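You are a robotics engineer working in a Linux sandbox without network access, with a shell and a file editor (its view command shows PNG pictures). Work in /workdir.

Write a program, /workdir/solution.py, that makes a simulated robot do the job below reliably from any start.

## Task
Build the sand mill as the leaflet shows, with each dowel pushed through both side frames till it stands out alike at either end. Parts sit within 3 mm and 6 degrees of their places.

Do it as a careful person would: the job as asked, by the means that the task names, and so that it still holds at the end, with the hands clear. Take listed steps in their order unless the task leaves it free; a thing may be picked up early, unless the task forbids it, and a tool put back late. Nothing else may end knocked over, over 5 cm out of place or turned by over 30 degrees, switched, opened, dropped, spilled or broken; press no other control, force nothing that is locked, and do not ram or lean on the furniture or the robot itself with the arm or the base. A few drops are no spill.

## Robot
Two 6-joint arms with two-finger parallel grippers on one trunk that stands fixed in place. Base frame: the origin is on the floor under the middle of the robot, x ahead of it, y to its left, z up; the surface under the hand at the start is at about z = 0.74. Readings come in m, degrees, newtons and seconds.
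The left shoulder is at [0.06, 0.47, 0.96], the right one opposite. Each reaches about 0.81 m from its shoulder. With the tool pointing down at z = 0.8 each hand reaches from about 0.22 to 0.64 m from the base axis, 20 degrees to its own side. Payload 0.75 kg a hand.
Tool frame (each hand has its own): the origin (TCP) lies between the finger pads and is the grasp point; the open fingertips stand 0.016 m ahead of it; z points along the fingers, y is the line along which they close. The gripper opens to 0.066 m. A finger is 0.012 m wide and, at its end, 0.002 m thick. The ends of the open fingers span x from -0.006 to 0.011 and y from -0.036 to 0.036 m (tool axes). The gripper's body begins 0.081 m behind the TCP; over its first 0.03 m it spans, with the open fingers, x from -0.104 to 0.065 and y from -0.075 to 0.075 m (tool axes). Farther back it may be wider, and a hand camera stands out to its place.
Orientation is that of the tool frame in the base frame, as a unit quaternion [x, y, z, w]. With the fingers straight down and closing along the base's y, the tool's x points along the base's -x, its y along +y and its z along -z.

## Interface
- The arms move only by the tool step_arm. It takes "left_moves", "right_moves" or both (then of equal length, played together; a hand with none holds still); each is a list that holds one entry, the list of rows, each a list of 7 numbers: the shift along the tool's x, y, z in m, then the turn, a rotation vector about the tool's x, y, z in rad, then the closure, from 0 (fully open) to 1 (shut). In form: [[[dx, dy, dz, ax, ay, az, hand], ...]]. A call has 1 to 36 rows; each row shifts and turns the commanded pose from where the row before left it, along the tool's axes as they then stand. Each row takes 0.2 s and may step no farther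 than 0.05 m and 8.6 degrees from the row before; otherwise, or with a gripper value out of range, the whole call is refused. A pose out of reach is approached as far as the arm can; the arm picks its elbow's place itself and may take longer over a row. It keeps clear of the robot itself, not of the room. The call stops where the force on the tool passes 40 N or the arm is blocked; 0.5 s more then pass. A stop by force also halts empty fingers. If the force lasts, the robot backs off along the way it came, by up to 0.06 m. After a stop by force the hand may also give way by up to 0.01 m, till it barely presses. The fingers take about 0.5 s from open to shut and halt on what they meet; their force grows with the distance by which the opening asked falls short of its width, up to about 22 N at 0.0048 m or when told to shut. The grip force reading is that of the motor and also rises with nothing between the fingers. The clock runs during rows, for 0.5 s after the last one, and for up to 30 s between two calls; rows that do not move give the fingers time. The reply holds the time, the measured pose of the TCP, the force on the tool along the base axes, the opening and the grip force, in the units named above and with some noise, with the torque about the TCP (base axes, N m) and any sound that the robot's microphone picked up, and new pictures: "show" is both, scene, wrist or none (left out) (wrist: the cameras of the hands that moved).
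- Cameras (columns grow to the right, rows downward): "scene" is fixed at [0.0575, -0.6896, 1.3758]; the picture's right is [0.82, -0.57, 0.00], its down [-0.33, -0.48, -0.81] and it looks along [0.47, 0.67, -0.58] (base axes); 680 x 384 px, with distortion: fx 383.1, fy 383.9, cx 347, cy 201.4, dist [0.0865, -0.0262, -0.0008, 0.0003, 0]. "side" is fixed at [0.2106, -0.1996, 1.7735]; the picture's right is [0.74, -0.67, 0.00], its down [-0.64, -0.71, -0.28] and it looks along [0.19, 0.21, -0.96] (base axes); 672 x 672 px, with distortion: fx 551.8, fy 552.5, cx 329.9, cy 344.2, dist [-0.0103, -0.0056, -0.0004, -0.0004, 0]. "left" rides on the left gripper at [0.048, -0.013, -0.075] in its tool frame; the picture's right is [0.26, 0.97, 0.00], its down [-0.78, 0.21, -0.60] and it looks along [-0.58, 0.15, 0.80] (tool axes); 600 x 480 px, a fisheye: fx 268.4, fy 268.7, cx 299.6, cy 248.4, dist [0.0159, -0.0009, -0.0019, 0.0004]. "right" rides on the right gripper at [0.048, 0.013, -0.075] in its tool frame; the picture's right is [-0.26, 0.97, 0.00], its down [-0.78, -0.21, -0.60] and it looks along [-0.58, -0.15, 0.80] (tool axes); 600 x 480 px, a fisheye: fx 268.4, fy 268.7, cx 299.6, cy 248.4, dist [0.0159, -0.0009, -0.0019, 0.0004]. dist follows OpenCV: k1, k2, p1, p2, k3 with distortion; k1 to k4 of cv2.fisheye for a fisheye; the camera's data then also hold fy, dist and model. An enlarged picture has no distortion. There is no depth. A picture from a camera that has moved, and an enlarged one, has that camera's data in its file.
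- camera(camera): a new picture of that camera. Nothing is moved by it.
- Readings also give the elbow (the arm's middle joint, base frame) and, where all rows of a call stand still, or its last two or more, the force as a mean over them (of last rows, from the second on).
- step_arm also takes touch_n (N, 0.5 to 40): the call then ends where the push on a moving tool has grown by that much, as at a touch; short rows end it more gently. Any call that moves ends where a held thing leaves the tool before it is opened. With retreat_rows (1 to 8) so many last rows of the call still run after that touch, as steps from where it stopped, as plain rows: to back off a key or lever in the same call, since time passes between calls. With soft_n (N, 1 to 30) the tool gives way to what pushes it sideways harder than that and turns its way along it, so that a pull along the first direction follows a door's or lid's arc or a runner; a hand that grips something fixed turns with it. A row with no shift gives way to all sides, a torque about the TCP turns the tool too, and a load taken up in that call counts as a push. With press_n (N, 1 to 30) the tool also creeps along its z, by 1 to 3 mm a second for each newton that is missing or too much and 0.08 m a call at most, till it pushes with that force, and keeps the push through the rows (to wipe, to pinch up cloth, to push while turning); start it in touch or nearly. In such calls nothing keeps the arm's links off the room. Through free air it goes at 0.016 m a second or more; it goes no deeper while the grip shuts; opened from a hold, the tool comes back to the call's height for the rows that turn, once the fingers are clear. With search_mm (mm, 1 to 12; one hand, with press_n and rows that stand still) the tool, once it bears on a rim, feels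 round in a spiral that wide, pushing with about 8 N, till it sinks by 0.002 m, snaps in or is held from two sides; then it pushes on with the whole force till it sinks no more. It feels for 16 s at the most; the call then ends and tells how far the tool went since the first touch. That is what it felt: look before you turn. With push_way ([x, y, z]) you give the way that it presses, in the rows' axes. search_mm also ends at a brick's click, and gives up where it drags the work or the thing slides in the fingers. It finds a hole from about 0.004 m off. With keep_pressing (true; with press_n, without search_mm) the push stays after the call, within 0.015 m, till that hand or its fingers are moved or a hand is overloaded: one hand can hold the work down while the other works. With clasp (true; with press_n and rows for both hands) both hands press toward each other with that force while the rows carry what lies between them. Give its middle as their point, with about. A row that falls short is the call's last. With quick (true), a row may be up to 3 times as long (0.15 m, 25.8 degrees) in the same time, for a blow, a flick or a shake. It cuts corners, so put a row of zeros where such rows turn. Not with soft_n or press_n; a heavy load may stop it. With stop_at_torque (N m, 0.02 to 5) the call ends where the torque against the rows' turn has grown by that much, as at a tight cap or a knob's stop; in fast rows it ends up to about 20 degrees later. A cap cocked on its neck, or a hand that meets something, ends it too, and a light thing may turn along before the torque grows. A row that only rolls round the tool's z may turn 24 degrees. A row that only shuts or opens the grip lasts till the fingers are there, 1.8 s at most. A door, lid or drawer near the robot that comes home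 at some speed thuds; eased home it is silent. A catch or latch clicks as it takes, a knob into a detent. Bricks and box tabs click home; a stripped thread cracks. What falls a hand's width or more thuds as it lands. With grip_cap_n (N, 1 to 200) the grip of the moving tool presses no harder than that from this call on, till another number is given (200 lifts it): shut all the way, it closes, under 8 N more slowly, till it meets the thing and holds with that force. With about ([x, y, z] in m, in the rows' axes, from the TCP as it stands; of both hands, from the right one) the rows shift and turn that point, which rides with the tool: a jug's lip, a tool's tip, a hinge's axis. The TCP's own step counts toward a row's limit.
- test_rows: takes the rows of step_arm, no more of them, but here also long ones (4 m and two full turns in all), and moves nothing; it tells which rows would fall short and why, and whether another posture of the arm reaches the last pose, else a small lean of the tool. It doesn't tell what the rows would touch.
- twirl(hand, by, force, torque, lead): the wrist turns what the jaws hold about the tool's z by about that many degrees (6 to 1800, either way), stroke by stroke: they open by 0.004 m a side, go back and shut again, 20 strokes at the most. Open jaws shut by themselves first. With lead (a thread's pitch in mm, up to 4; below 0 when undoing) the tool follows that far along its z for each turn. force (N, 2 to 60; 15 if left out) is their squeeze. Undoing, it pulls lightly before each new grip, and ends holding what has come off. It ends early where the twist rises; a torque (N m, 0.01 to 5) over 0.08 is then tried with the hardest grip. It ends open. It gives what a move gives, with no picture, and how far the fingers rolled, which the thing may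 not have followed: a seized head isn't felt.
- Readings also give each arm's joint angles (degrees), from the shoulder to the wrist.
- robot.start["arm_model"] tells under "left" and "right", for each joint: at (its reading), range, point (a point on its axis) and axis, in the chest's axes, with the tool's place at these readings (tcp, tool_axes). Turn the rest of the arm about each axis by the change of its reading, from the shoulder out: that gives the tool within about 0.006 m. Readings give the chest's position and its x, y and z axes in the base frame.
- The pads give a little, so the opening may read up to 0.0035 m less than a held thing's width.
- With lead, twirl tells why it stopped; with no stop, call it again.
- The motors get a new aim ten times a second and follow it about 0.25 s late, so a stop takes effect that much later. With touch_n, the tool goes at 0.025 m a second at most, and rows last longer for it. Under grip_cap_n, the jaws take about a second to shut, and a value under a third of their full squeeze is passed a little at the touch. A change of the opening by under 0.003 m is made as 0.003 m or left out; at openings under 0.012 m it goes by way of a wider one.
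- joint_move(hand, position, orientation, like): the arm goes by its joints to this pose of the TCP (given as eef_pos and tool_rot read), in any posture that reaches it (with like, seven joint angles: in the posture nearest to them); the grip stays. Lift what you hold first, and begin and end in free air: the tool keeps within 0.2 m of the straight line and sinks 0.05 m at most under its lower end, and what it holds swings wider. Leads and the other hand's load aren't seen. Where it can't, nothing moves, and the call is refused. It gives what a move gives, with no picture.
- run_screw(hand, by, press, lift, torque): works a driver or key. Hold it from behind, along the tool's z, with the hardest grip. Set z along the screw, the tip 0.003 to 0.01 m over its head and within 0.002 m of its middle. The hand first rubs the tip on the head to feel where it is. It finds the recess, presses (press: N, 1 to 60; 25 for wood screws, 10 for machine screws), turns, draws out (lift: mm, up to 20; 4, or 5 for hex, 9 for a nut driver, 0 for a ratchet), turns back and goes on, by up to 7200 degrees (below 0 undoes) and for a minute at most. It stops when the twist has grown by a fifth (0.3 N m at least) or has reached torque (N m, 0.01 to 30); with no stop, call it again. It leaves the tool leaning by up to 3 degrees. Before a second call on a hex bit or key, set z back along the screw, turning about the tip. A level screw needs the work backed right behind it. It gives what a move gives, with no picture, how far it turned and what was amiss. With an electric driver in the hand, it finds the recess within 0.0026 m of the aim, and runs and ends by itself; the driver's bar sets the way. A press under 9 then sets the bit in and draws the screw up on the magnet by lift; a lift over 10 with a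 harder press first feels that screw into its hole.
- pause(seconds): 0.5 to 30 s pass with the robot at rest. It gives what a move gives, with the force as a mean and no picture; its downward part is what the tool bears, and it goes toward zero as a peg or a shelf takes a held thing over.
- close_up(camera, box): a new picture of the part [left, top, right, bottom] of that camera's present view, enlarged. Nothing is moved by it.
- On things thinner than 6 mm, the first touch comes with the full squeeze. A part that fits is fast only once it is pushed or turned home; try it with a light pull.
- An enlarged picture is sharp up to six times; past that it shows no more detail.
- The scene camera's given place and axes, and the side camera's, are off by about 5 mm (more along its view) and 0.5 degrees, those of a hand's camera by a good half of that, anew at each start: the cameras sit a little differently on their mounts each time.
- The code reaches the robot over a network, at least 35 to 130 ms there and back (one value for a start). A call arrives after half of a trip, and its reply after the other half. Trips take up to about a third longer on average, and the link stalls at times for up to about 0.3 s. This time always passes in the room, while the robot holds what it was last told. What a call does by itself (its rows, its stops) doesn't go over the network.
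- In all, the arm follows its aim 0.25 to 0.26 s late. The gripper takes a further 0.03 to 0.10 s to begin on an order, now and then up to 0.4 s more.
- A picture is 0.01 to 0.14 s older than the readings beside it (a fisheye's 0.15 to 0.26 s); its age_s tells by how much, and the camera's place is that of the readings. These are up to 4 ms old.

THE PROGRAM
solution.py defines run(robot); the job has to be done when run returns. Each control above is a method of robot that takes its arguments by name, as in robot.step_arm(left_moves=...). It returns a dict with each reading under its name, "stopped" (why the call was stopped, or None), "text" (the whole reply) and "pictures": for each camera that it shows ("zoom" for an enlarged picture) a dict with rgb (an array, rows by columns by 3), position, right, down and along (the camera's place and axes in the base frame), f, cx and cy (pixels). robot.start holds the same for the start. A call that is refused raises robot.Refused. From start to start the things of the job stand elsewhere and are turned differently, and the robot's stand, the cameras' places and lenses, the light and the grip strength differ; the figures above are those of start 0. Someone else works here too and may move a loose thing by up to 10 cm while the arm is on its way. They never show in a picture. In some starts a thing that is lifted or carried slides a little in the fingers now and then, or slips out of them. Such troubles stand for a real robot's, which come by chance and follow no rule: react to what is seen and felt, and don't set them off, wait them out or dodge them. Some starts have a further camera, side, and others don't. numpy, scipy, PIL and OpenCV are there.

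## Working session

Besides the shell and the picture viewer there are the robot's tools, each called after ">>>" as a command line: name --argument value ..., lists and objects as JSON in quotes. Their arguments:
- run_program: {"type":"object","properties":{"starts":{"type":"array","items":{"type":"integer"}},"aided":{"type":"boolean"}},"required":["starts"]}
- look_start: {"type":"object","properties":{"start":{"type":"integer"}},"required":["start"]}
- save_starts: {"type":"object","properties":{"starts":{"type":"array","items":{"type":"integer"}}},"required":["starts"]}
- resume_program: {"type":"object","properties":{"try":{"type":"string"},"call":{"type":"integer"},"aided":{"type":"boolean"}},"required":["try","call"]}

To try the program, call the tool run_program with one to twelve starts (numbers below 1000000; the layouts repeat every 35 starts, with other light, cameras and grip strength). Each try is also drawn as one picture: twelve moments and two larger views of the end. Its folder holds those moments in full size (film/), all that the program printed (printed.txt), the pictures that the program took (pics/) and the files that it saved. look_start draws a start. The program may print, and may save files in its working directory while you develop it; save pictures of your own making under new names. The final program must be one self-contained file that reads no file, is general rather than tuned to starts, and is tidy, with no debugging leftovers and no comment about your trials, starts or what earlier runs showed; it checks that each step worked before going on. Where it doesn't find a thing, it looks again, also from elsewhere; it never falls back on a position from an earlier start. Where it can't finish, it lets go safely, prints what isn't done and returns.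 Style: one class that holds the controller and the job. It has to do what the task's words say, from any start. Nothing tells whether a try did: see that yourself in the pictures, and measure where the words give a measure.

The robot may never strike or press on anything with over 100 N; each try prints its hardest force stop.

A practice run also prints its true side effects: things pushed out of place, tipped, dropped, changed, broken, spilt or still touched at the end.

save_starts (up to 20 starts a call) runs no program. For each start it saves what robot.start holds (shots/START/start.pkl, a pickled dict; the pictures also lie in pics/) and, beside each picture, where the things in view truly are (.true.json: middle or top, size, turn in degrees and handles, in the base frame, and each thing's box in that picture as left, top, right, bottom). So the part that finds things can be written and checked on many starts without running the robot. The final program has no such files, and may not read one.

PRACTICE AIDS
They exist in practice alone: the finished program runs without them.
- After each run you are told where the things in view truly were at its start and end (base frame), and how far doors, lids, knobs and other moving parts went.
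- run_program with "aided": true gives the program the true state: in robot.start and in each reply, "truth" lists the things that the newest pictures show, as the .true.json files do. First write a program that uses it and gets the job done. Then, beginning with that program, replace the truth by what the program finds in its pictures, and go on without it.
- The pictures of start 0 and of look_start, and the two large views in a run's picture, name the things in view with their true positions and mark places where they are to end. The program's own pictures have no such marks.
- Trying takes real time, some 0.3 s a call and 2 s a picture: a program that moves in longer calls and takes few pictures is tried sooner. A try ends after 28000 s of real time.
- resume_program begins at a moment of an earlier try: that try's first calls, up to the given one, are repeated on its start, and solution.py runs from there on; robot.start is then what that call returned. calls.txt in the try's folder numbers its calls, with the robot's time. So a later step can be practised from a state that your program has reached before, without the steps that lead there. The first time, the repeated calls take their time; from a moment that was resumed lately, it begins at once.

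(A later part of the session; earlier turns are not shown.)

```bash
cd /workdir && cat src/i_job.py
```

```text
    # ------------------------------------------------------------ the job

    def across_frames(self, x, z):
        """The pose midway between the frames at a place of their outline, its y leading through both."""
        a, b = (apply(self.place(name), np.array([x, 0, z]) * MM) for name in self.frames)
        base = self.place("base")[:3, :3]
        y = unit(a - b) * np.sign((a - b) @ base[:, 1])
        ahead = unit(np.cross(y, base[:, 2]))
        return pose((a + b) / 2, np.column_stack([ahead, y, np.cross(ahead, y)]))

    def turn_costs(self, hand, goal, away):
        """The turns that leave the held part as it is, and how hard it is to set it in each."""
        name = self.held(hand)
        turns = symmetries(self.kind[name], 5)
        cost = self.efforts(hand, goal @ turns @ inv(self.local[name]), self.opening[hand] + 1, 0,
                            self.obstacles(but=[name]), away)
        if np.isinf(cost.min()):
            raise Setback(f"the {name} lies badly in the fingers")
        order = np.argsort(cost)[:np.isfinite(cost).sum()]
        return turns[order], cost[order]

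    def offset(self, name, goal, way):
        """How far the part's leading end is beside its line into the goal, and how far it has to go."""
        points = SHAPES[self.kind[name]]["points"]
        ahead = points @ goal[:3, :3].T @ way
        points = points[ahead > ahead.max() - 13 * MM]
        rest = apply(goal, points) - apply(self.place(name), points)
        return norm(rest - np.outer(rest @ way, way)).max() / MM, (rest @ way).max() / MM

    def bring(self, hand, goal):
        """The pose of the tool at which the held part is at the goal."""
        return goal @ inv(self.local[self.held(hand)])

    def jostled(self, mm=0.7, lean=0.3):
        """Allows for the mill having given way to a touch: it slides, and its frames lean in their slots."""
        self.loosen("base", spread((mm, mm, 0.05), (0.03, 0.03, 0.4 * mm)))
        together, coupled = np.zeros(len(self.cover)), self.parent["deck"] == "base"
        for name in self.kind:
            if self.parent[name] == "base" and name != "tray":
                motion = np.r_[0, 0, 0, X] if name in self.frames else np.r_[-Y * self.local[name][2, 3], 0, 0, 0]
                together[self.block[name]] = own = adjoint(inv(self.local[name])) @ motion * lean * DEG
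                self.loosen(name, spread(0.1, 0.05) + np.outer(own, own) * (0.02 if coupled else 0.5))
        self.cover += np.outer(together, together)

    def line_up(self, hand, goal, way, distance, mates, mouth=None):
        """Brings the held part in line with the goal, that many millimetres before it, as both cameras see it."""
        name = self.held(hand)
        for _ in range(4):
            self.line(hand, self.bring(hand, pose(-distance * MM * way) @ goal()), 0.3)
            self.loosen(name, self.slip(name, 0.5, 1))
            before = self.offset(name, goal(), way)[0]
            if not any([self.look(eye, *mates, name, at=mouth)[-1] for eye in (OTHER[hand], hand)]):
                raise Setback(f"the {name} has slipped")
            say('   lined up',before,self.offset(name, goal(), way))
            if self.offset(name, goal(), way)[0] < 1.5:
                return

    def advance(self, hand, goal, depth, way=-Z):
        """Moves the held part that way to the goal; False if it is stopped. Around the mouth, which lies so many
        millimetres before the goal, it goes in small steps, and it enters only in line."""
        name, stalls, waits = self.held(hand), 0, 0
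        aside, left = self.offset(name, goal(), way)
        least = left
        while left > 1.2 and stalls < 3:
            wait = depth - 1 < left < depth + 6 and aside > 1.0 and waits < 6
            step = max(0, left - 14, min(left - 3, depth + 3) if left > depth - 4 else 0)
            to_go = max(left, depth + 2) if wait else step - 2 * stalls
            self.line(hand, self.bring(hand, pose(-to_go * MM * way) @ goal()), 0.12, to_go > depth - 2 and not stalls)
            aside, left = self.offset(name, goal(), way)
            waits, stalls, least = waits + wait, 0 if wait or least - left > 1 else stalls + 1, min(least, left)
            say('   advance %.1f -> %.1f aside %.1f'%(to_go,left,aside),self.reply[hand+'_ft_force'])
        return left < 3

    def enter(self, hand, goal, mates):
        """Brings the held dowel's tip into the hole of the nearer frame."""
        name, way = self.held(hand), goal()[:3, 1]
        for _ in range(5):
            self.line_up(hand, goal, way, 81, mates, apply(goal(), -0.028 * Y))
            self.advance(hand, lambda: goal() @ shift(y=-70.5), 5.5, way)
            self.jostled(0.7, 1.2)
            self.loosen(name, self.slip(name, 0.5, 2))
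            for eye in (OTHER[hand], hand):
                self.look(eye, *mates, name)
            say('   ENTERED',self.offset(name, goal(), way))
            if self.offset(name, goal(), way)[1] < 73.5:
                return
        raise Setback(f"the {name} doesn't find its hole")

    def feed(self, hand, goal, mates, end):
        """Pushes the held dowel on, a little at a time, till it has `end` millimetres to go. The hand only leads
        the dowel's rear end. Where it gets no farther, it circles as it goes, and so does a wheel in the other hand."""
        name, other, way = self.held(hand), OTHER[hand], goal()[:3, 1]
        wheel, turn = self.held(other), (inv(goal()) @ self.place(hand))[:3, :3]

        def to_go():
            return (goal() - self.place(name))[:3, 3] @ way / MM

        def aside():
            rest = (goal() - self.place(wheel))[:3, 3]
            return rest - rest @ way * way

        stalls, sag = 0, np.zeros(3)
        while to_go() > end:
            if stalls > 7:
                raise Setback(f"the {name} doesn't go through")
            before, radius = to_go(), (0, 1.2, 1.8, 2.4)[stalls % 4]
            if wheel and before > 60 and norm(aside()) > 0.9 * MM:
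                self.line(other, pose(aside()) @ self.place(other), 0.12, False)
            hold = shift(y=-40) @ pose(turn=turn) @ pose(-apply(self.local[name], -0.04 * Y))
            for _ in range(3):
                if to_go() < end - 1:
                    break
                if radius:
                    share = np.linspace(0, 1, 9)[1:]
                    x, z = radius * np.array([np.sin(7 * share), np.cos(7 * share)])
                    self.line(hand, goal() @ shift(y=-1.5 - to_go()) @ pose(-sag) @ hold, 0.12, False)
                    paths = {hand: goal() @ shift(x, 4 * share - to_go(), z) @ pose(-sag) @ hold}
                    if wheel:
                        paths[other] = pose(aside()) @ shift(z=2 * x * (1 - share)) @ self.place(other)
                    self.play(paths)
                else:
                    self.line(hand, goal() @ shift(y=3.5 - to_go()) @ pose(-sag) @ hold, 0.12, False)
                    rear = apply(inv(goal()) @ self.place(name), -0.04 * Y)
                    sag = np.clip(sag + 0.3 * rear * [1, 0, 1], -2 * MM, 2 * MM)
                say('   feed r%.1f'%radius,mmdeg(inv(goal())@self.place(name)@shift(y=-40))+[0,40,0,0,0,0],self.reply[hand+'_ft_force'],self.reply[other+'_ft_force'])
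            self.jostled(0.7, 1.2)
            self.loosen(name, self.slip(name, 0.5, 2))
            for eye in (other, hand):
                self.look(eye, *mates, name)
            say('   FED',mmdeg(inv(goal())@self.place(name)),wheel and np.round((inv(goal())@self.place(wheel))[:3,3]/MM,1),'lean',[round(self.lean(f),1) for f in self.frames],'base',mmdeg(self.place('base'))[[0,1,5]])
            stalls = stalls + 1 if to_go() > before - 3 else 0

    def seat(self, name, target, depth, mates, parent, force=4):
        """Sets a part straight down into its place, which it enters by that many millimetres."""
        away = (depth + 20) * MM * Z
        hand = self.fetch(name, self.worth(name, target()[None], away))
        turn = self.turn_costs(hand, target(), away)[0][0]
        tools = self.bring(hand, shift(z=[0, depth + 20]) @ target() @ turn)
        self.clear_for(hand, tools, None)
        self.go(hand, self.joints(hand, tools[1]))
        self.check_hold(hand)
        self.watch(OTHER[hand], apply(target(), SHAPES[self.kind[name]]["points"].mean(0) / 2), [name, *mates],
                   hand_shapes(hand, tools[0], self.opening[hand] + SLACK))
        self.look(OTHER[hand], *mates, name, close=True)
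        for _ in range(3):
            self.line_up(hand, lambda: target() @ turn, -Z, depth + 6, mates)
            if self.advance(hand, lambda: target() @ turn, depth):
                self.press(hand, -force * Z)
            self.jostled()
            self.loosen(name, self.slip(name, 2, 1.5))
            for eye in (hand, OTHER[hand]):
                self.look(eye, *mates, name)
            if self.offset(name, target() @ turn, -Z)[1] < 3:
                break
            self.line(hand, shift(z=8) @ self.place(hand), 0.15, False)
        else:
            raise Setback(f"the {name} didn't go in")
        self.let_go(hand, parent, steady=target() @ turn if name in self.frames else None)
        self.fitted[name] = target
        self.jostled(0.7, 1.5)
        self.look(OTHER[hand], *mates, name, close=True)
        if all(frame in self.fitted for frame in self.frames):
            self.settle()

    def first_hold(self, name, target, away, hands):
        value = self.worth(name, target[None], away, hands)
        return {hand: np.where(np.arange(len(value[hand])) == 0, value[hand], np.inf) for hand in HANDS}

    def axle(self, wheel, dowel, hole, holder):
        """Holds a wheel between the frames and pushes a dowel through all three."""
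        def target():
            return self.across_frames(*HOLES[hole])

        pusher, along = OTHER[holder], 0.11 * target()[:3, 1]
        self.fetch(dowel, self.first_hold(dowel, target(), along, [pusher]))
        self.fetch(wheel, self.first_hold(wheel, target(), 0.06 * Z, [holder]))
        rolls, roll_costs = self.turn_costs(pusher, target(), along)
        pushing = self.joints(pusher, self.bring(pusher, target() @ rolls @ shift(y=-30)))
        best = (np.inf,)
        for turn, cost in zip(*self.turn_costs(holder, target(), 0.06 * Z)):
            shapes = [s for tool in self.bring(holder, shift(z=[0, 40]) @ target() @ turn) for s in hand_shapes(holder, tool, 52)]
            gap = self.gaps(pusher, pushing, boxes_of(shapes), 11)
            total = cost + roll_costs + 3 * np.maximum(1 - gap / 0.04, 0) ** 2
            if total.min() < best[0]:
                best = (total.min(), turn, rolls[total.argmin()], gap[total.argmin()])
        _, turn, roll, gap = best
        say('   pair',best[0],gap)
        self.go(pusher, self.joints(pusher, self.bring(pusher, target() @ roll @ shift(y=-110))))
        self.check_hold(pusher)
        self.go(holder, self.joints(holder, self.bring(holder, self.across_frames(0, 165) @ turn)))
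        self.check_hold(holder)
        self.look(holder, "base", *self.frames)
        way = (target() @ roll)[:3, 1]

        def waiting():
            return pose(-MM * way) @ target() @ turn

        self.line_up(holder, waiting, -Z, 62, self.frames)
        self.advance(holder, lambda: shift(z=26) @ waiting(), 14)
        self.line(pusher, self.bring(pusher, target() @ roll @ shift(y=-88)), 0.3)
        self.loosen(wheel, self.slip(wheel, 1, 2))
        for eye in (pusher, holder):
            self.look(eye, *self.frames, wheel, at=self.place(wheel)[:3, 3])
        if not self.advance(holder, waiting, 40):
            raise Setback(f"the {wheel} wheel didn't go in")
        for _ in range(2):
            self.loosen(wheel, self.slip(wheel, 0.2, 1))
            self.look(holder, *self.frames, wheel)
            self.trim(holder, self.bring(holder, waiting()), 0.7)
        say('   HOLDER gap',self.gaps(holder,self.q[holder],self.obstacles(but=[wheel]),self.opening[holder])/MM,'tool',mmdeg(inv(target())@self.place(holder)@shift(3.5,0,16)@about(0,180)),'lean',[round(self.lean(f),1) for f in self.frames])
        for hand in HANDS:
            self.limit_grip(hand, 4)
        self.enter(pusher, lambda: target() @ roll, self.frames)
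        self.feed(pusher, lambda: target() @ roll, ["base", *self.frames], 27)
        self.let_go(holder, "base", 110)
        self.limit_grip(holder, 200)
        self.loosen(wheel, spread((1, 2, 1), (1, 15, 1)))
        self.fitted[wheel] = target
        self.brace(holder, way, dowel, self.sweep(pusher, way, 40))
        self.push_home(pusher, target, roll, ["base", *self.frames])

    def sweep(self, hand, way, length):
        """The room that a hand needs to go on that way for so many millimetres."""
        return [shape for share in (0.5, 1)
                for shape in hand_shapes(hand, pose(share * length * MM * way) @ self.place(hand), 24)]

    def push_home(self, hand, target, roll, mates):
        """Pushes a dowel on till its tip is through the far frame, and the rest of the way with the fingertips."""
        name = self.held(hand)
        self.feed(hand, lambda: target() @ roll, mates, 14)
        status(self)
        self.let_go(hand, "base", 25)
        self.limit_grip(hand, 200)
        self.fitted[name] = target
        self.jostled(0.7, 1)
        self.loosen(name, spread((0.3, 1.5, 0.3), 0.5))
        self.nudge(name, [hand], braced=True)
        self.settle()

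    def lean(self, frame):
        return (inv(self.place("base")) @ self.place(frame))[1, 2] / DEG

    def off_centre(self, dowel):
        return (inv(self.fitted[dowel]()) @ self.place(dowel))[1, 3] / MM

    def vagueness(self, name):
        """How far, in millimetres, a fitted part's ends may be from where they are thought to be in the mill."""
        kind = self.kind[name]
        scale = np.repeat([1, norm(SHAPES[kind]["points"]).max()], 3)
        if HOLDS[kind]["axis"] is not None:
            scale[3 + HOLDS[kind]["axis"]] = 0
        return np.sqrt((np.diag(self.doubt(name, "base")) * scale ** 2).max()) / MM

    def examine(self, *names):
        """Measures fitted parts against the base, from new places as long as one of them is in doubt."""
        for hand in HANDS:
            self.look(hand, "base", *names)
        for hand in HANDS * 2 + (None,):
            vague = [name for name in names if self.vagueness(name) > 0.8]
            say('   vague',[(n,round(self.vagueness(n),2)) for n in names])
            if not vague:
                return
            if hand is None:
                raise Setback(f"the {vague[0]} isn't where it was put")
            self.watch(hand, apply(self.place("base"), 0.07 * Z), ["base", *vague])
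            self.look(hand, "base", *names, close=True)

    def brace_plan(self, hand, way, watched=None, keep_clear=()):
        """The cost, the tool's pose on the base, and the opening with which a hand would brace the mill.
        Bare frames are held by two tabs, each with one finger; later one finger holds the deck."""
        xs, middle, height, opening = ((-35, 0, 35), -5.3, 139, FULL_OPENING) if "deck" in self.fitted else (
            (-74, 74), 6, 157, 45.6)
        base = self.place("base")
        tips = shift(np.array(xs), np.sign(way @ base[:3, 1]) * middle, height)[:, None, None]
        tools = (tips @ about(1, range(-30, 31, 15))[:, None] @ about(0, 180) @ about(2, [0, 180])).reshape(-1, 4, 4)
        tools = tools @ shift(-3.5, 0, -16)
        beside = self.beside(way) @ base @ tools
        cost = self.efforts(hand, beside, opening - SLACK, 0, self.obstacles(more=keep_clear), 0 * Z)
        for k in np.flatnonzero(np.isfinite(cost)):
            q = self.joints(hand, beside[k])
            cost[k] += 0.3 * np.abs(q - self.q[hand]).max()
            if watched:
                gap = self.gaps(hand, q, boxes_of(keep_clear), opening)
                cost[k] += 4 * max(1 - gap / 0.04, 0) ** 2 - 0.4 * self.insight(hand, beside[k], watched)
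        return cost.min(), tools[cost.argmin()], opening

    def beside(self, way):
        """The shift that takes bracing fingers clear of frames which lean that way."""
        lean = max(self.lean(name) * np.sign(way @ self.place("base")[:3, 1]) for name in self.frames)
        return pose((5 * MM + 0.16 * DEG * (lean if "deck" in self.fitted else max(lean, 0))) * way)

    def brace(self, hand, way, watched=None, keep_clear=()):
        """Stands the frames upright and holds them against a push that way: leaning, they would clamp a dowel."""
        cost, tool, opening = self.brace_plan(hand, way, watched, keep_clear)
        if np.isinf(cost):
            raise Setback(f"the {hand} hand can't steady the frames")
        mates = [name for name in ("base", *self.frames, "deck") if name in self.fitted or name == "base"]
        if not watched:
            self.clear_for(hand, self.place("base") @ tool @ shift(z=[0, -45]), opening)
        self.set_opening(hand, opening)
        self.go(hand, self.joints(hand, self.beside(way) @ self.place("base") @ tool @ shift(z=-45)), not watched)
        self.look(hand, *mates)
        for back in (18, 0):
            self.line(hand, self.beside(way) @ self.place("base") @ tool @ shift(z=-back), 0.3)
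        self.line(hand, self.place("base") @ tool, 0.1, False)
        self.jostled(0.4, 2.5)
        for name in self.frames:
            if self.lean(name) * way @ self.place("base")[:3, 1] > 0:
                self.learn(self.rates(name, "base")[3:4], np.eye(1) / DEG ** 2, np.array([self.lean(name) / DEG]))
        self.look(hand, *mates)
        say('   braced',mmdeg(inv(self.place("base") @ tool)@self.place(hand)),'lean',[round(self.lean(f),1) for f in self.frames])

    def unbrace(self, hand, way):
        self.line(hand, pose(4 * MM * way) @ self.place(hand) @ shift(z=-3), 0.15)
        self.line(hand, self.place(hand) @ shift(z=-45), 0.4)
        self.jostled(0.3, 1.5)

    def nudge(self, dowel, hands=HANDS, braced=False):
        """Pushes a dowel by its end, with shut fingertips, till it stands out alike. Gripped, it would bind."""
        target, sign = self.fitted[dowel], -np.sign(self.off_centre(dowel))
        way, turns = sign * target()[:3, 1], symmetries("dowel", 5)
        tips = turns[turns[:, 1, 1] * sign > 0] @ FINGERTIP

        def tool(to_go, tip):
            return pose(-to_go * MM * way) @ target() @ tip

        def left():
            return -sign * self.off_centre(dowel)

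        costs = {hand: self.efforts(hand, tool(0, tips), -SLACK, 0, self.obstacles(but=[dowel]), (left() + 15) * MM * way)
                 + np.nan_to_num(np.abs(self.joints(hand, tool(0, tips)) - self.q[hand]).max(1)) * (4 if braced else 0.3)
                 for hand in hands}
        hand = min(hands, key=lambda h: costs[h].min())
        if np.isinf(costs[hand].min()):
            raise Setback(f"the end of the {dowel} is out of reach")
        tip, mates = tips[costs[hand].argmin()], ["base", *self.frames, dowel]
        self.set_opening(hand, 0)
        self.go(hand, self.joints(hand, tool(left() + 15, tip)), not braced)
        if not braced:
            self.brace(OTHER[hand], way, dowel, self.sweep(hand, way, left() + 15))
        for eye in (OTHER[hand], hand):
            self.look(eye, *mates, at=apply(self.place(dowel), np.zeros(3)) if eye != hand else None)
        self.trim(hand, tool(left() + 4, tip), 1.0)
        for _ in range(10):
            say('   nudge left',left(),mmdeg(inv(tool(left(),tip))@self.place(hand)),'lean',[round(self.lean(f),1) for f in self.frames],self.reply[hand+'_ft_force'])
            if left() < 0.7:
                break
            self.line(hand, tool(max(left() - 8, 0.25 * left() - 0.5), tip), 0.1, False)
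            pushed = max((self.place(hand) - tool(left(), tip))[:3, 3] @ way, 0)
            self.local[dowel] = inv(self.place("base")) @ pose(pushed * way) @ self.place(dowel)
            self.jostled(0.4, 0.7)
            self.loosen(dowel, spread((0.2, 1, 0.2), 0.2))
            for eye in (OTHER[hand], hand):
                self.look(eye, *mates)
        self.line(hand, tool(20, tip), 0.3)
        self.unbrace(OTHER[hand], way)

    def settle(self):
        """Sees to it that the frames stand upright and the dowels stand out alike."""
        dowels = [name for name in self.fitted if self.kind[name] == "dowel"]
        for _ in range(8):
            self.examine(*(name for name in self.fitted if self.kind[name] in ("frame", "deck", "dowel")))
            status(self)
            lean = max(map(self.lean, self.frames), key=abs)
            worst = max(dowels, key=lambda name: abs(self.off_centre(name)), default=None)
            if abs(lean) > 1.3:
                way = np.sign(lean) * self.place("base")[:3, 1]
                hand = min(HANDS, key=lambda h: self.brace_plan(h, way)[0])
                self.brace(hand, way)
                self.unbrace(hand, way)
            elif worst and abs(self.off_centre(worst)) > 1.7:
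                self.nudge(worst)
            else:
                return
        raise Setback("the mill doesn't come straight")

    def pin(self, dowel, hole):
        """Pushes a dowel through the tabs above the deck."""
        def target():
            return self.across_frames(*HOLES[hole])

        along = 0.11 * target()[:3, 1]
        hand = self.fetch(dowel, self.first_hold(dowel, target(), along, HANDS))
        roll = self.turn_costs(hand, target(), along)[0][0]
        tools = self.bring(hand, target() @ roll @ shift(y=[0, -50, -100]))
        self.clear_for(hand, tools, None)
        self.go(hand, self.joints(hand, tools[2]))
        self.check_hold(hand)
        way = (target() @ roll)[:3, 1]
        self.brace(OTHER[hand], way, "deck", self.sweep(hand, way, 100))
        self.limit_grip(hand, 4)
        self.enter(hand, lambda: target() @ roll, ["deck", *self.frames])
        self.push_home(hand, target, roll, ["base", "deck", *self.frames])
```

```bash
cd /workdir && cat dev/harness.py dev/x_job.py dev/lib.py dev/build.py dev/log.sh dev/sub.py tmp/d1.py dev/x_survey.py; nproc; free -g
```

```text
import pickle, os, sys, time, json, traceback
sys.path[:0]=['/workdir','/workdir/dev']
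exec(open('/workdir/dev/truth.py').read())
np.set_printoptions(precision=2,suppress=True,linewidth=200)
def mmdeg(T): return np.round(log(T)/np.r_[[MM]*3,[DEG]*3],1)
class Spy:
    def __init__(s,r): s.r=r;s.start=r.start;s.Refused=r.Refused;s.n=0;s.pic=0;s.t=0;s.truth=[]
    known=[]
    def dog(s,truth):
        for x in truth:
            same=[y for y in s.known if y['name']==x['name']];d=[np.abs(np.subtract(x['centre'],y['centre'])).max() for y in same]
            if x['name'] in('leaflet',) or x['centre'][2]>0.95 or (d and min(d)<0.0025): continue
            if WATCH and d and min(d)<0.02: s.known.remove(same[int(np.argmin(d))]);say('  MOVED',x['name'],same[int(np.argmin(d))]['centre'],'->',x['centre'],x.get('tilt'))
            s.known.append(x)
    def __getattr__(s,k):
        f=getattr(s.r,k)
        def g(**a):
            s.n+=1;out=f(**a);s.t=out.get('t',s.t)
            if out.get('pictures'): s.pic+=1;s.truth=out.get('truth',[])
            if k=='step_arm' and WATCH: s.dog(s.r.camera(camera='scene').get('truth') or [])
            else: s.dog(out.get('truth') or [])
            if k in('step_arm','joint_move'):
                extra=[l for l in out['text'].split('\n') if not l.startswith(('t:','left_','right_','chest','truth','left joints','right joints')) and l.strip()]
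                if extra or out['stopped']: say('  TEXT',out['stopped'],' | '.join(extra)[:300])
            return out
        return g
WATCH=os.path.exists('/workdir/tmp/watch')
LOG=open('log.txt','w');SPY=None;MATCHES=[]
def say(*a):
    print(f'[{SPY.n} {SPY.t:.0f}s]',*a,file=LOG,flush=True)
def wrap(name,after=None):
    f=getattr(SandMill,name)
    def g(self,*a,**k):
        say(name,*[x for x in a if isinstance(x,(str,int,np.integer,list))and len(str(x))<60]);t=time.process_time()
        out=f(self,*a,**k)
        if after: after(self,out,*a,**k)
        return out
    setattr(SandMill,name,g)
def state(self,out,hand,*a,**k):
    say('   ->',hand,'tcp',self.place(hand)[:3,3]/MM,'open %.1f'%self.opening[hand],'F',self.reply[hand+'_ft_force'],'grip',self.reply[hand+'_finger_force'])
for _n in('go','watch','pick','check_hold','let_go','hand_over','fetch','line_up','push_home','nudge','brace','settle','examine','move','seat','axle','pin'): wrap(_n)
for _n in('grip','press','limit_grip'): wrap(_n,state)
_trim=SandMill.trim
def trim(self,hand,T,*a,**k):
    d=mmdeg(inv(T)@self.place(hand));_trim(self,hand,T,*a,**k);say('  trim',hand,d,'->',mmdeg(inv(T)@self.place(hand)))
SandMill.trim=trim
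_match=SandMill.match
def match(self,picture,name):
    cam=picture['hand']+' camera';guess=inv(self.place(cam))@self.place(name);doubt=self.doubt(name,cam)+MODEL_ERROR
    screens=self.screens(picture['hand'],self.place(cam),but=[name])
    jolt=self.jolt(name);out=_match(self,picture,name);f=self.last_fit
    key=(SPY.pic,)
    if not os.path.exists(f'p{SPY.pic}.pkl'): pickle.dump({k:v for k,v in picture.items() if k!='tone'}|{'table':self.table_tone[picture['hand']]},open(f'p{SPY.pic}.pkl','wb'))
    MATCHES.append(dict(pic=SPY.pic,name=name,kind=self.kind[name],guess=guess,doubt=doubt,jolt=jolt,out=out,pose=f and f['pose'],
        screens=[(next(k for k,v in FORMS.items() if v['solids'] is s),T,m) for s,T,m in screens]))
    say(f"  m{len(MATCHES)-1} p{SPY.pic} {picture['hand'][0]}{'' if picture.get('model')=='fisheye' else 'z'} {name}: {out}",*([f"{'WIDE' if f.get('jolted') else ''} sh {f['share']:.2f}/{f['weakest']:.2f} n {f['count']} sur {f.get('surprise',0):.0f}",mmdeg(inv(guess)@f['pose'])] if f else []))
    return out
SandMill.match=match
FORMS=dict(SHAPES,f1=FINGERS[1],f2=FINGERS[-1],pl=PALMS['left'],pr=PALMS['right'],link=LINK)
SERVO=[]
_send=SandMill.send
def send(self,aims,**k):
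    before=dict(self.q);_send(self,aims,**k)
    for h,p in aims.items(): SERVO.append(dict(n=SPY.n,hand=h,q0=before[h],q1=self.q[h],aims=backward(p),load=self.held(h),by=[f.name for f in traceback.extract_stack() if f.name in('trim','line','go','press','set_opening','send','play')][0]))
SandMill.send=send
def save(m,tag):
    pickle.dump(({k:v for k,v in m.__dict__.items() if k not in('robot','last_fit','fitted')},SPY.n,tag),open(f'state_{tag}.pkl','wb'));print('saved',tag,'call',SPY.n,'t',SPY.t);say('SAVED',tag)
def start_number(): return int(os.getcwd().split('start')[-1].split('_')[0])
def begin(robot):
    global SPY
    SPY=Spy(robot);SPY.dog(robot.start.get('truth') or [])
    if robot.start['t']>0:
        d,SPY.n,tag=pickle.load(open(open('/workdir/tmp/resume.txt').read().strip(),'rb'))
        m=SandMill.__new__(SandMill);m.__dict__.update(d);m.robot=SPY;m.take(robot.start)
        return m,tag
    return SandMill(SPY),None
def steps(m,tag,todo):
    names=[n for n,_ in todo]
    try:
        for n,f in todo[names.index(tag)+1 if tag else 0:]:
            f();save(m,n)
    except Exception as e:
        print('FAILED',repr(e));say(traceback.format_exc())
    pickle.dump(MATCHES,open('matches.pkl','wb'));pickle.dump(SERVO,open('servo.pkl','wb'))
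def truth_init(m):
    import tools_layout
    d=os.getcwd();os.chdir('/workdir');P=true_parts(tools_layout.things(int(d.split('start')[-1].split('_')[0])%35));os.chdir(d);n={}
    for kind,T in P:
        n[kind]=n.get(kind,0)+1
        m.add(kind+(f' {n[kind]}' if kind in('frame','dowel','red') else ''),None,T,spread((1,1,.3),(.3,.3,1)),kind)

def status(m):
    B=inv(m.place('base'));out=[]
    for n,k in m.kind.items():
        if m.carried_by(m.parent[n],'base'):
            T=B@m.place(n);out.append(f"{n} {np.round(T[:3,3]/MM,1)}"+(f" lean {-np.degrees(T[1,2]):.1f}" if k=='frame' else ''))
    say('STATUS',*out)
    t=m.robot.camera(camera='scene').get('truth') or [];b=[x for x in t if x['name']=='mill base']
    if b:
        Bt=inv(pose(b[0]['centre'])@about(2,b[0]['yaw'])@shift(z=9))
        say('TRUTH',*[f"{x['name'][-5:]} {np.round(apply(Bt,x['centre'])/MM)}"+(f" t{x['tilt']}" if 'frame' in x['name'] else '') for x in t if x is not b[0] and 'tray' not in x['name'] and np.abs(apply(Bt,x['centre'])[:2]).max()<.08])
exec(open('/workdir/dev/harness.py').read())
def run(robot):
    m,tag=begin(robot)
    def init():
        truth_init(m)
        for h in HANDS: m.go(h,m.parked(h))
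        for h in HANDS:
            m.watch(h,m.place('base')[:3,3],['base']);m.look(h,'base',close=True);m.go(h,m.parked(h))
        m.frames=['frame 1','frame 2']
    def wheels():
        for n in('red 1','red 2'):
            h='right';m.watch(h,m.place(n)[:3,3],[n]);p=m.develop(h,m.robot.camera(camera=h)['pictures'][h]);R=[]
            for k in('red','yellow'):
                for a in(0,15,30):
                    f=fit(p,SHAPES[k],inv(m.place(h+' camera'))@m.place(n)@about(1,a),spread(2,(1,8,1)));R.append((f['share'],k,a,f['pose']))
            _,k,a,T=max(R,key=lambda r:r[0]);del m.kind[n];m.add(k,None,m.place(h+' camera')@T,spread(2,3),k);m.look(h,k,close=True)
    B=lambda T:(lambda:m.place('base')@T)
    if start_number()%35!=3:
        return steps(m,tag,[('init',init),('base',lambda:m.move('base',shift(420,-30,758)@about(2,[0,180])))])
    steps(m,tag,[('init',init),('wheels',wheels),
      ('yellow',lambda:m.move('yellow',shift(560,-175,768)@about(2,np.arange(0,180,20)))),
      ('f1',lambda:m.seat('frame 2',B(shift(y=25)),11,['base'],'base')),
      ('f2',lambda:m.seat('frame 1',B(shift(y=-25)),11,['base'],'base')),
      ('a1',lambda:m.axle('yellow','dowel 1','low axle','right')),
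      ('a2',lambda:m.axle('red','dowel 2','high axle','right')),
      ('deck',lambda:m.seat('deck',lambda:m.across_frames(0,140),27,m.frames,'base')),
      ('p1',lambda:m.pin('dowel 3','low pin')),
      ('p2',lambda:m.pin('dowel 4','high pin')),
      ('hopper',lambda:m.seat('hopper',lambda:m.place('deck')@shift(-14,0,-6),12,['deck'],'deck')),
      ('sieve',lambda:m.seat('sieve',lambda:m.place('hopper')@shift(z=37),7,['deck','hopper'],'hopper')),
      ])
import sys,glob,pickle,time
sys.path.insert(0,'/workdir/dev');sys.path.insert(0,'/workdir')
open('/workdir/tmp/all.py','w').write(''.join(open(_f).read() for _f in sorted(glob.glob('/workdir/src/*.py'))))
exec(compile(open('/workdir/tmp/all.py').read(),'/workdir/tmp/all.py','exec'))
np.set_printoptions(precision=4,suppress=True,linewidth=200)
from mont import mont
def cam_T(p): return pose(p['position'],Rotation.from_matrix(np.array([p['right'],p['down'],p['along']]).T).as_matrix())
def mmdeg(T): return np.round(log(T)/np.r_[[MM]*3,[DEG]*3],2)
def draw(pic,items,scale=2,crop=True):
    im=cv2.resize(pic['rgb'][:,:,::-1],None,fx=scale,fy=scale,interpolation=cv2.INTER_CUBIC);al=[]
    for sh,T,hide in items:
        m=marks(pic,sh,T,hide,10000)
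        if m is None: continue
        for u,n in zip(m['pixel'],m['normal']):
            c=(u+.5)*scale-.5;t=np.array([-n[1],n[0]])*2
            cv2.line(im,tuple(((c-t)*16).astype(int)),tuple(((c+t)*16).astype(int)),(255,0,255) if scale>2 else (0,255,0),1 if scale>2 else 2,cv2.LINE_AA,4);al.append(c)
    if crop and al:
        a=np.maximum(np.min(al,0)-30,0).astype(int);b=(np.max(al,0)+30).astype(int);im=im[a[1]:b[1],a[0]:b[0]]
    return im
exec(open('/workdir/dev/truth.py').read())
from tools_layout import things as layout_things
class FakeRobot:
    def __init__(s,start): s.start=start
def set_q(m,q,opening):
    for h in HANDS:
        block=m.block[h];keep=np.exp(-np.abs(q[h]-m.q[h]).sum()/0.8)
        m.cover[block]*=keep;m.cover[:,block]*=keep
        m.loosen(h,(1-keep**2)*spread(.35,.1)+spread(.05,.015));m.local[h]=exp(keep*log(m.local[h]))
        m.local[h+' arm']=forward(q[h]+m.offsets[h]);m.q[h]=q[h];m.opening[h]=opening[h]
def fake(s):
    m=SandMill(FakeRobot(pickle.load(open(f'/workdir/shots/{s}/start.pkl','rb'))));n={}
    for kind,T in true_parts(layout_things(s)):
        n[kind]=n.get(kind,0)+1
        m.add(kind+(f' {n[kind]}' if kind in('frame','dowel','red') else ''),None,T,spread(.5,.5),kind)
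    return m
"""build.py [extra dev file]: concatenates src/*.py (and an experiment that overrides run) into solution.py"""
import sys,glob
s=''.join(open(f).read() for f in sorted(glob.glob('/workdir/src/*.py')))
for f in sys.argv[1:]: s+='\n\n'+open(f).read()
open('/workdir/solution.py','w').write(s)
compile(s,'solution.py','exec');print(len(s.splitlines()),'lines')
#!/bin/bash
# log.sh RUN[:START] from_call to_call [grep]
d=$(python3 -c "import sys;sys.path.insert(0,'/workdir/dev');from mont import rundir;print(rundir('$1'))")
grep -v "joints allow" $d/log.txt | awk -v a=${2:-0} -v b=${3:-99999} '{if(substr($1,1,1)=="["){n=substr($1,2)+0}; if(n>=a&&n<=b)print}' | sed -E 's/^\[([0-9]+) [0-9]+s\]/\1/; s/  */ /g; s/\[ /[/g; s/-?0\.([] ])/0\1/g; s/: True//; s/ sur / s/; s/ n / n/; s/ sh / /' | grep -E "${4:-.}" | grep -vE "^[0-9]+ go " | sed 's/np.float64//g; s/\(\.[0-9][0-9]\)[0-9]*/\1/g' | grep -vE '^ ' | cut -c1-${W:-150}
def sub(f,*pairs):
    s=open(f).read()
    for a,b in zip(pairs[::2],pairs[1::2]):
        assert a in s,(f,a)
        s=s.replace(a,b)
    open(f,'w').write(s)
def cut(f,a,b,new):
    s=open(f).read();i=s.index(a);j=s.index(b,i) if b else len(s)
    open(f,'w').write(s[:i]+new+s[j:])
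import sys
A=sys.argv[1:]
exec(open('/workdir/dev/lib.py').read())
np.set_printoptions(precision=1)
V='v' in A
def say(*a):
    if V: print(*a)
class Cam:
    def camera(s,camera): return {'pictures':{camera:s.p}}
ORDER=["base","prop","leaflet","rack","rest","hopper","sieve","yellow","red","tray","cradle"]
for s in [int(a) for a in A if a.isdigit()]:
    L=pickle.load(open(f'/workdir/runs/015_start{s}/log.pkl','rb'));m=SandMill(FakeRobot(L['start']));m.robot=Cam();t=time.process_time();when={}
    for k in(0,4,3,7,1,5,2,6):
        p=L['pics'][k];set_q(m,p['q'],p['opening']);m.robot.p=p;say('PIC',k)
        known=[n for kind in("base","deck","frame","tray","cradle","hopper","sieve","dowel","yellow","red") for n in m.kind if m.kind[n]==kind]
        m.scan(p['hand'],[(n,n,RESTING[n][:1]) for n in ORDER],known)
        for n in m.kind: when.setdefault(n,k)
        if len(m.kind)==18 and k!=0: break
    P=true_parts(layout_things(s));out=[]
    for n,kind in m.kind.items():
        c=[inv(T)@m.place(n) for k,T in P if k==kind.replace('yellow','red')]
        if not c: 
            if kind=='leaflet': out.append(f"leaflet@{when[n]} {mmdeg(m.place(n))[[0,1,2,3,4,5]].round()}")
            continue
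        D=min(c,key=lambda D:norm(D[:3,3]));e=norm(D[:3,3])/MM;ax=np.degrees(np.arccos(min(1,abs(D[1,1]) if kind not in('frame','deck') else D[1,1]))) if kind not in('hopper','sieve') else 0
        if e>7 or ax>3 or when[n] not in(0,4): out.append(f"{n}@{when[n]} {e:.0f}mm {ax:.0f}d")
    print(s,len(m.kind),'%.0fs'%(time.process_time()-t),[n for n in ORDER if n not in m.kind],*out,'edge %.3f'%GROUND[m.bare][:,0].min() if m.bare.any() else None)
def run(robot):
    import pickle
    m=SandMill(robot);L=[];T0=robot.start['truth']
    def go(h,T):
        q=m.joints(h,T);assert np.isfinite(strain(q)),np.degrees(q)
        m.follow(h,between(m.q[h],q,20)[1:])
    def snap(h):
        p=dict(robot.camera(camera=h)['pictures'][h]);p.update(hand=h,q=dict(m.q),opening=dict(m.opening));L.append(p)
    for h in HANDS:
        T=m.place(h).copy();T[2,3]=max(T[2,3],1.06);m.line(h,T)
    park={h:pose((.25,.52*SIDE[h],1.12))@pointing(0,20,180) for h in HANDS}
    go('right',park['right'])
    for h in HANDS:
        s=SIDE[h]
        for (x,y,z),(az,tilt,roll) in(((.36,.06,1.08),(0,12,180)),((.36,.06,1.10),(0,42,180)),((.38,.36,1.10),(-10,42,180)),((.36,.36,1.08),(-10,12,180))):
            go(h,pose((x,y*s,z))@pointing(az*s,tilt,roll));snap(h)
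        go(h,park[h])
    errs=[]
    h='right';T=pose((.4,-.3,1.0))@pointing(30,10,150);go(h,T)
    for k in range(10):
        G=T@exp(m.dice.normal(0,1,6)*np.r_[[.002]*3,[.01]*3]);m.trim(h,G);errs.append(log(inv(G)@m.place(h))/np.r_[[MM]*3,[DEG]*3])
    print(np.round(np.sqrt(np.mean(np.square(errs[3:]),0)),2),np.round(m.extra_sag[h]/DEG,2),np.round(m.extra_band[h]/DEG,2))
    start={k:v for k,v in robot.start.items()};start['pictures']={h:start['pictures'][h] for h in HANDS}
    pickle.dump(dict(start=start,pics=L,truth=T0+m.reply['truth']),open('log.pkl','wb'))
2
               total        used        free      shared  buff/cache   available
Mem:               3           0           3           0           0           3
Swap:              0           0           0
```

```bash
cd /workdir && rm -rf runs/00* runs/01[0-4]* runs/01[6-9]* runs/032* && time python3 tmp/d1.py 0 1 3 4 5 6 7 8 9 10 11
```

```text
0 18 7s [] base@0 9mm 1d deck@0 13mm 1d rack@0 10mm 0d frame 1@0 11mm 1d frame 2@0 9mm 0d hopper@0 10mm 0d sieve@0 13mm 0d yellow@0 444mm 39d tray@0 9mm 1d cradle@0 10mm 0d leaflet@4 [824. 146. 750.   2.   0. -96.] red@4 13mm 4d rest@7 9mm 1d dowel 1@7 9mm 1d dowel 2@7 9mm 1d dowel 3@7 9mm 1d dowel 4@7 8mm 1d edge 0.252
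1 18 6s [] base@0 19mm 4d prop@0 14mm 5d deck@0 14mm 5d frame 1@0 43mm 172d frame 2@0 27mm 7d hopper@0 29mm 0d sieve@0 40mm 0d yellow@0 428mm 24d red@0 5mm 5d tray@0 20mm 4d cradle@0 7mm 4d leaflet@4 [ 750. -116.  753.    0.   -0.    1.] rest@4 7mm 5d dowel 1@4 10mm 5d dowel 2@4 9mm 5d dowel 3@4 7mm 5d dowel 4@4 8mm 5d edge 0.236
3 13 9s ['rest'] deck@0 14mm 1d leaflet@0 [ 828. -120.  748.    9.    9.   58.] rack@0 17mm 1d frame 1@0 16mm 1d frame 2@0 15mm 1d hopper@0 15mm 0d sieve@0 19mm 0d yellow@0 213mm 87d red@0 14mm 2d tray@0 11mm 0d cradle@0 13mm 1d base@4 12mm 1d edge 0.212
4 18 7s [] base@0 11mm 1d prop@0 14mm 2d deck@0 14mm 2d yellow@0 9mm 5d cradle@0 12mm 2d red@4 15mm 3d frame 1@3 5mm 2d frame 2@3 5mm 2d leaflet@7 [ 740. -168.  750.    1.    2.   -2.] rest@7 11mm 1d dowel 1@7 13mm 1d dowel 2@7 11mm 1d dowel 3@7 10mm 2d dowel 4@7 10mm 1d edge 0.236
5 18 8s [] leaflet@0 [969. 189. 753.   2.   8. 101.] hopper@0 9mm 0d yellow@0 5mm 5d rack@1 3mm 1d frame 1@1 5mm 1d frame 2@1 2mm 2d edge 0.300
6 18 7s [] base@0 14mm 2d prop@0 22mm 2d deck@0 22mm 2d hopper@0 10mm 0d yellow@0 11mm 1d cradle@0 17mm 2d leaflet@4 [693.  -2. 747.  -2.   4. -24.] frame 1@4 28mm 4d frame 2@4 24mm 2d rest@4 15mm 2d dowel 1@4 14mm 2d dowel 2@4 14mm 2d dowel 3@4 16mm 2d dowel 4@4 17mm 2d sieve@4 8mm 0d red@4 22mm 3d edge 0.236
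7 13 8s ['rest'] leaflet@4 [ 802.   94.  749.   -1.   -0. -102.] yellow@4 187mm 21d edge 0.212
8 18 6s [] base@0 8mm 1d deck@0 4mm 179d frame 1@0 10mm 1d frame 2@0 10mm 0d hopper@0 11mm 0d sieve@0 10mm 0d yellow@0 365mm 79d red@0 7mm 1d tray@0 7mm 1d leaflet@4 [ 855.  -34.  750.   -5.   -2. -112.] rest@7 5mm 1d dowel 1@7 4mm 1d dowel 2@7 4mm 1d dowel 3@7 6mm 1d dowel 4@7 6mm 1d edge 0.260
9 17 8s ['leaflet'] base@0 7mm 0d rack@0 7mm 0d frame 2@0 8mm 0d hopper@0 7mm 0d sieve@0 7mm 0d yellow@0 547mm 32d tray@0 8mm 0d cradle@0 7mm 0d deck@4 8mm 1d red@4 17mm 21d rest@7 7mm 0d dowel 1@7 6mm 0d dowel 2@7 7mm 0d dowel 3@7 7mm 0d dowel 4@7 7mm 1d edge 0.244
10 17 8s ['leaflet'] yellow@0 2mm 5d tray@0 9mm 0d rest@7 3mm 0d dowel 1@7 3mm 1d dowel 2@7 3mm 0d dowel 3@7 4mm 0d dowel 4@7 4mm 1d edge 0.212
11 17 8s ['leaflet'] edge 0.220
real	0m50.155s
user	1m24.377s
sys	0m0.292s
```

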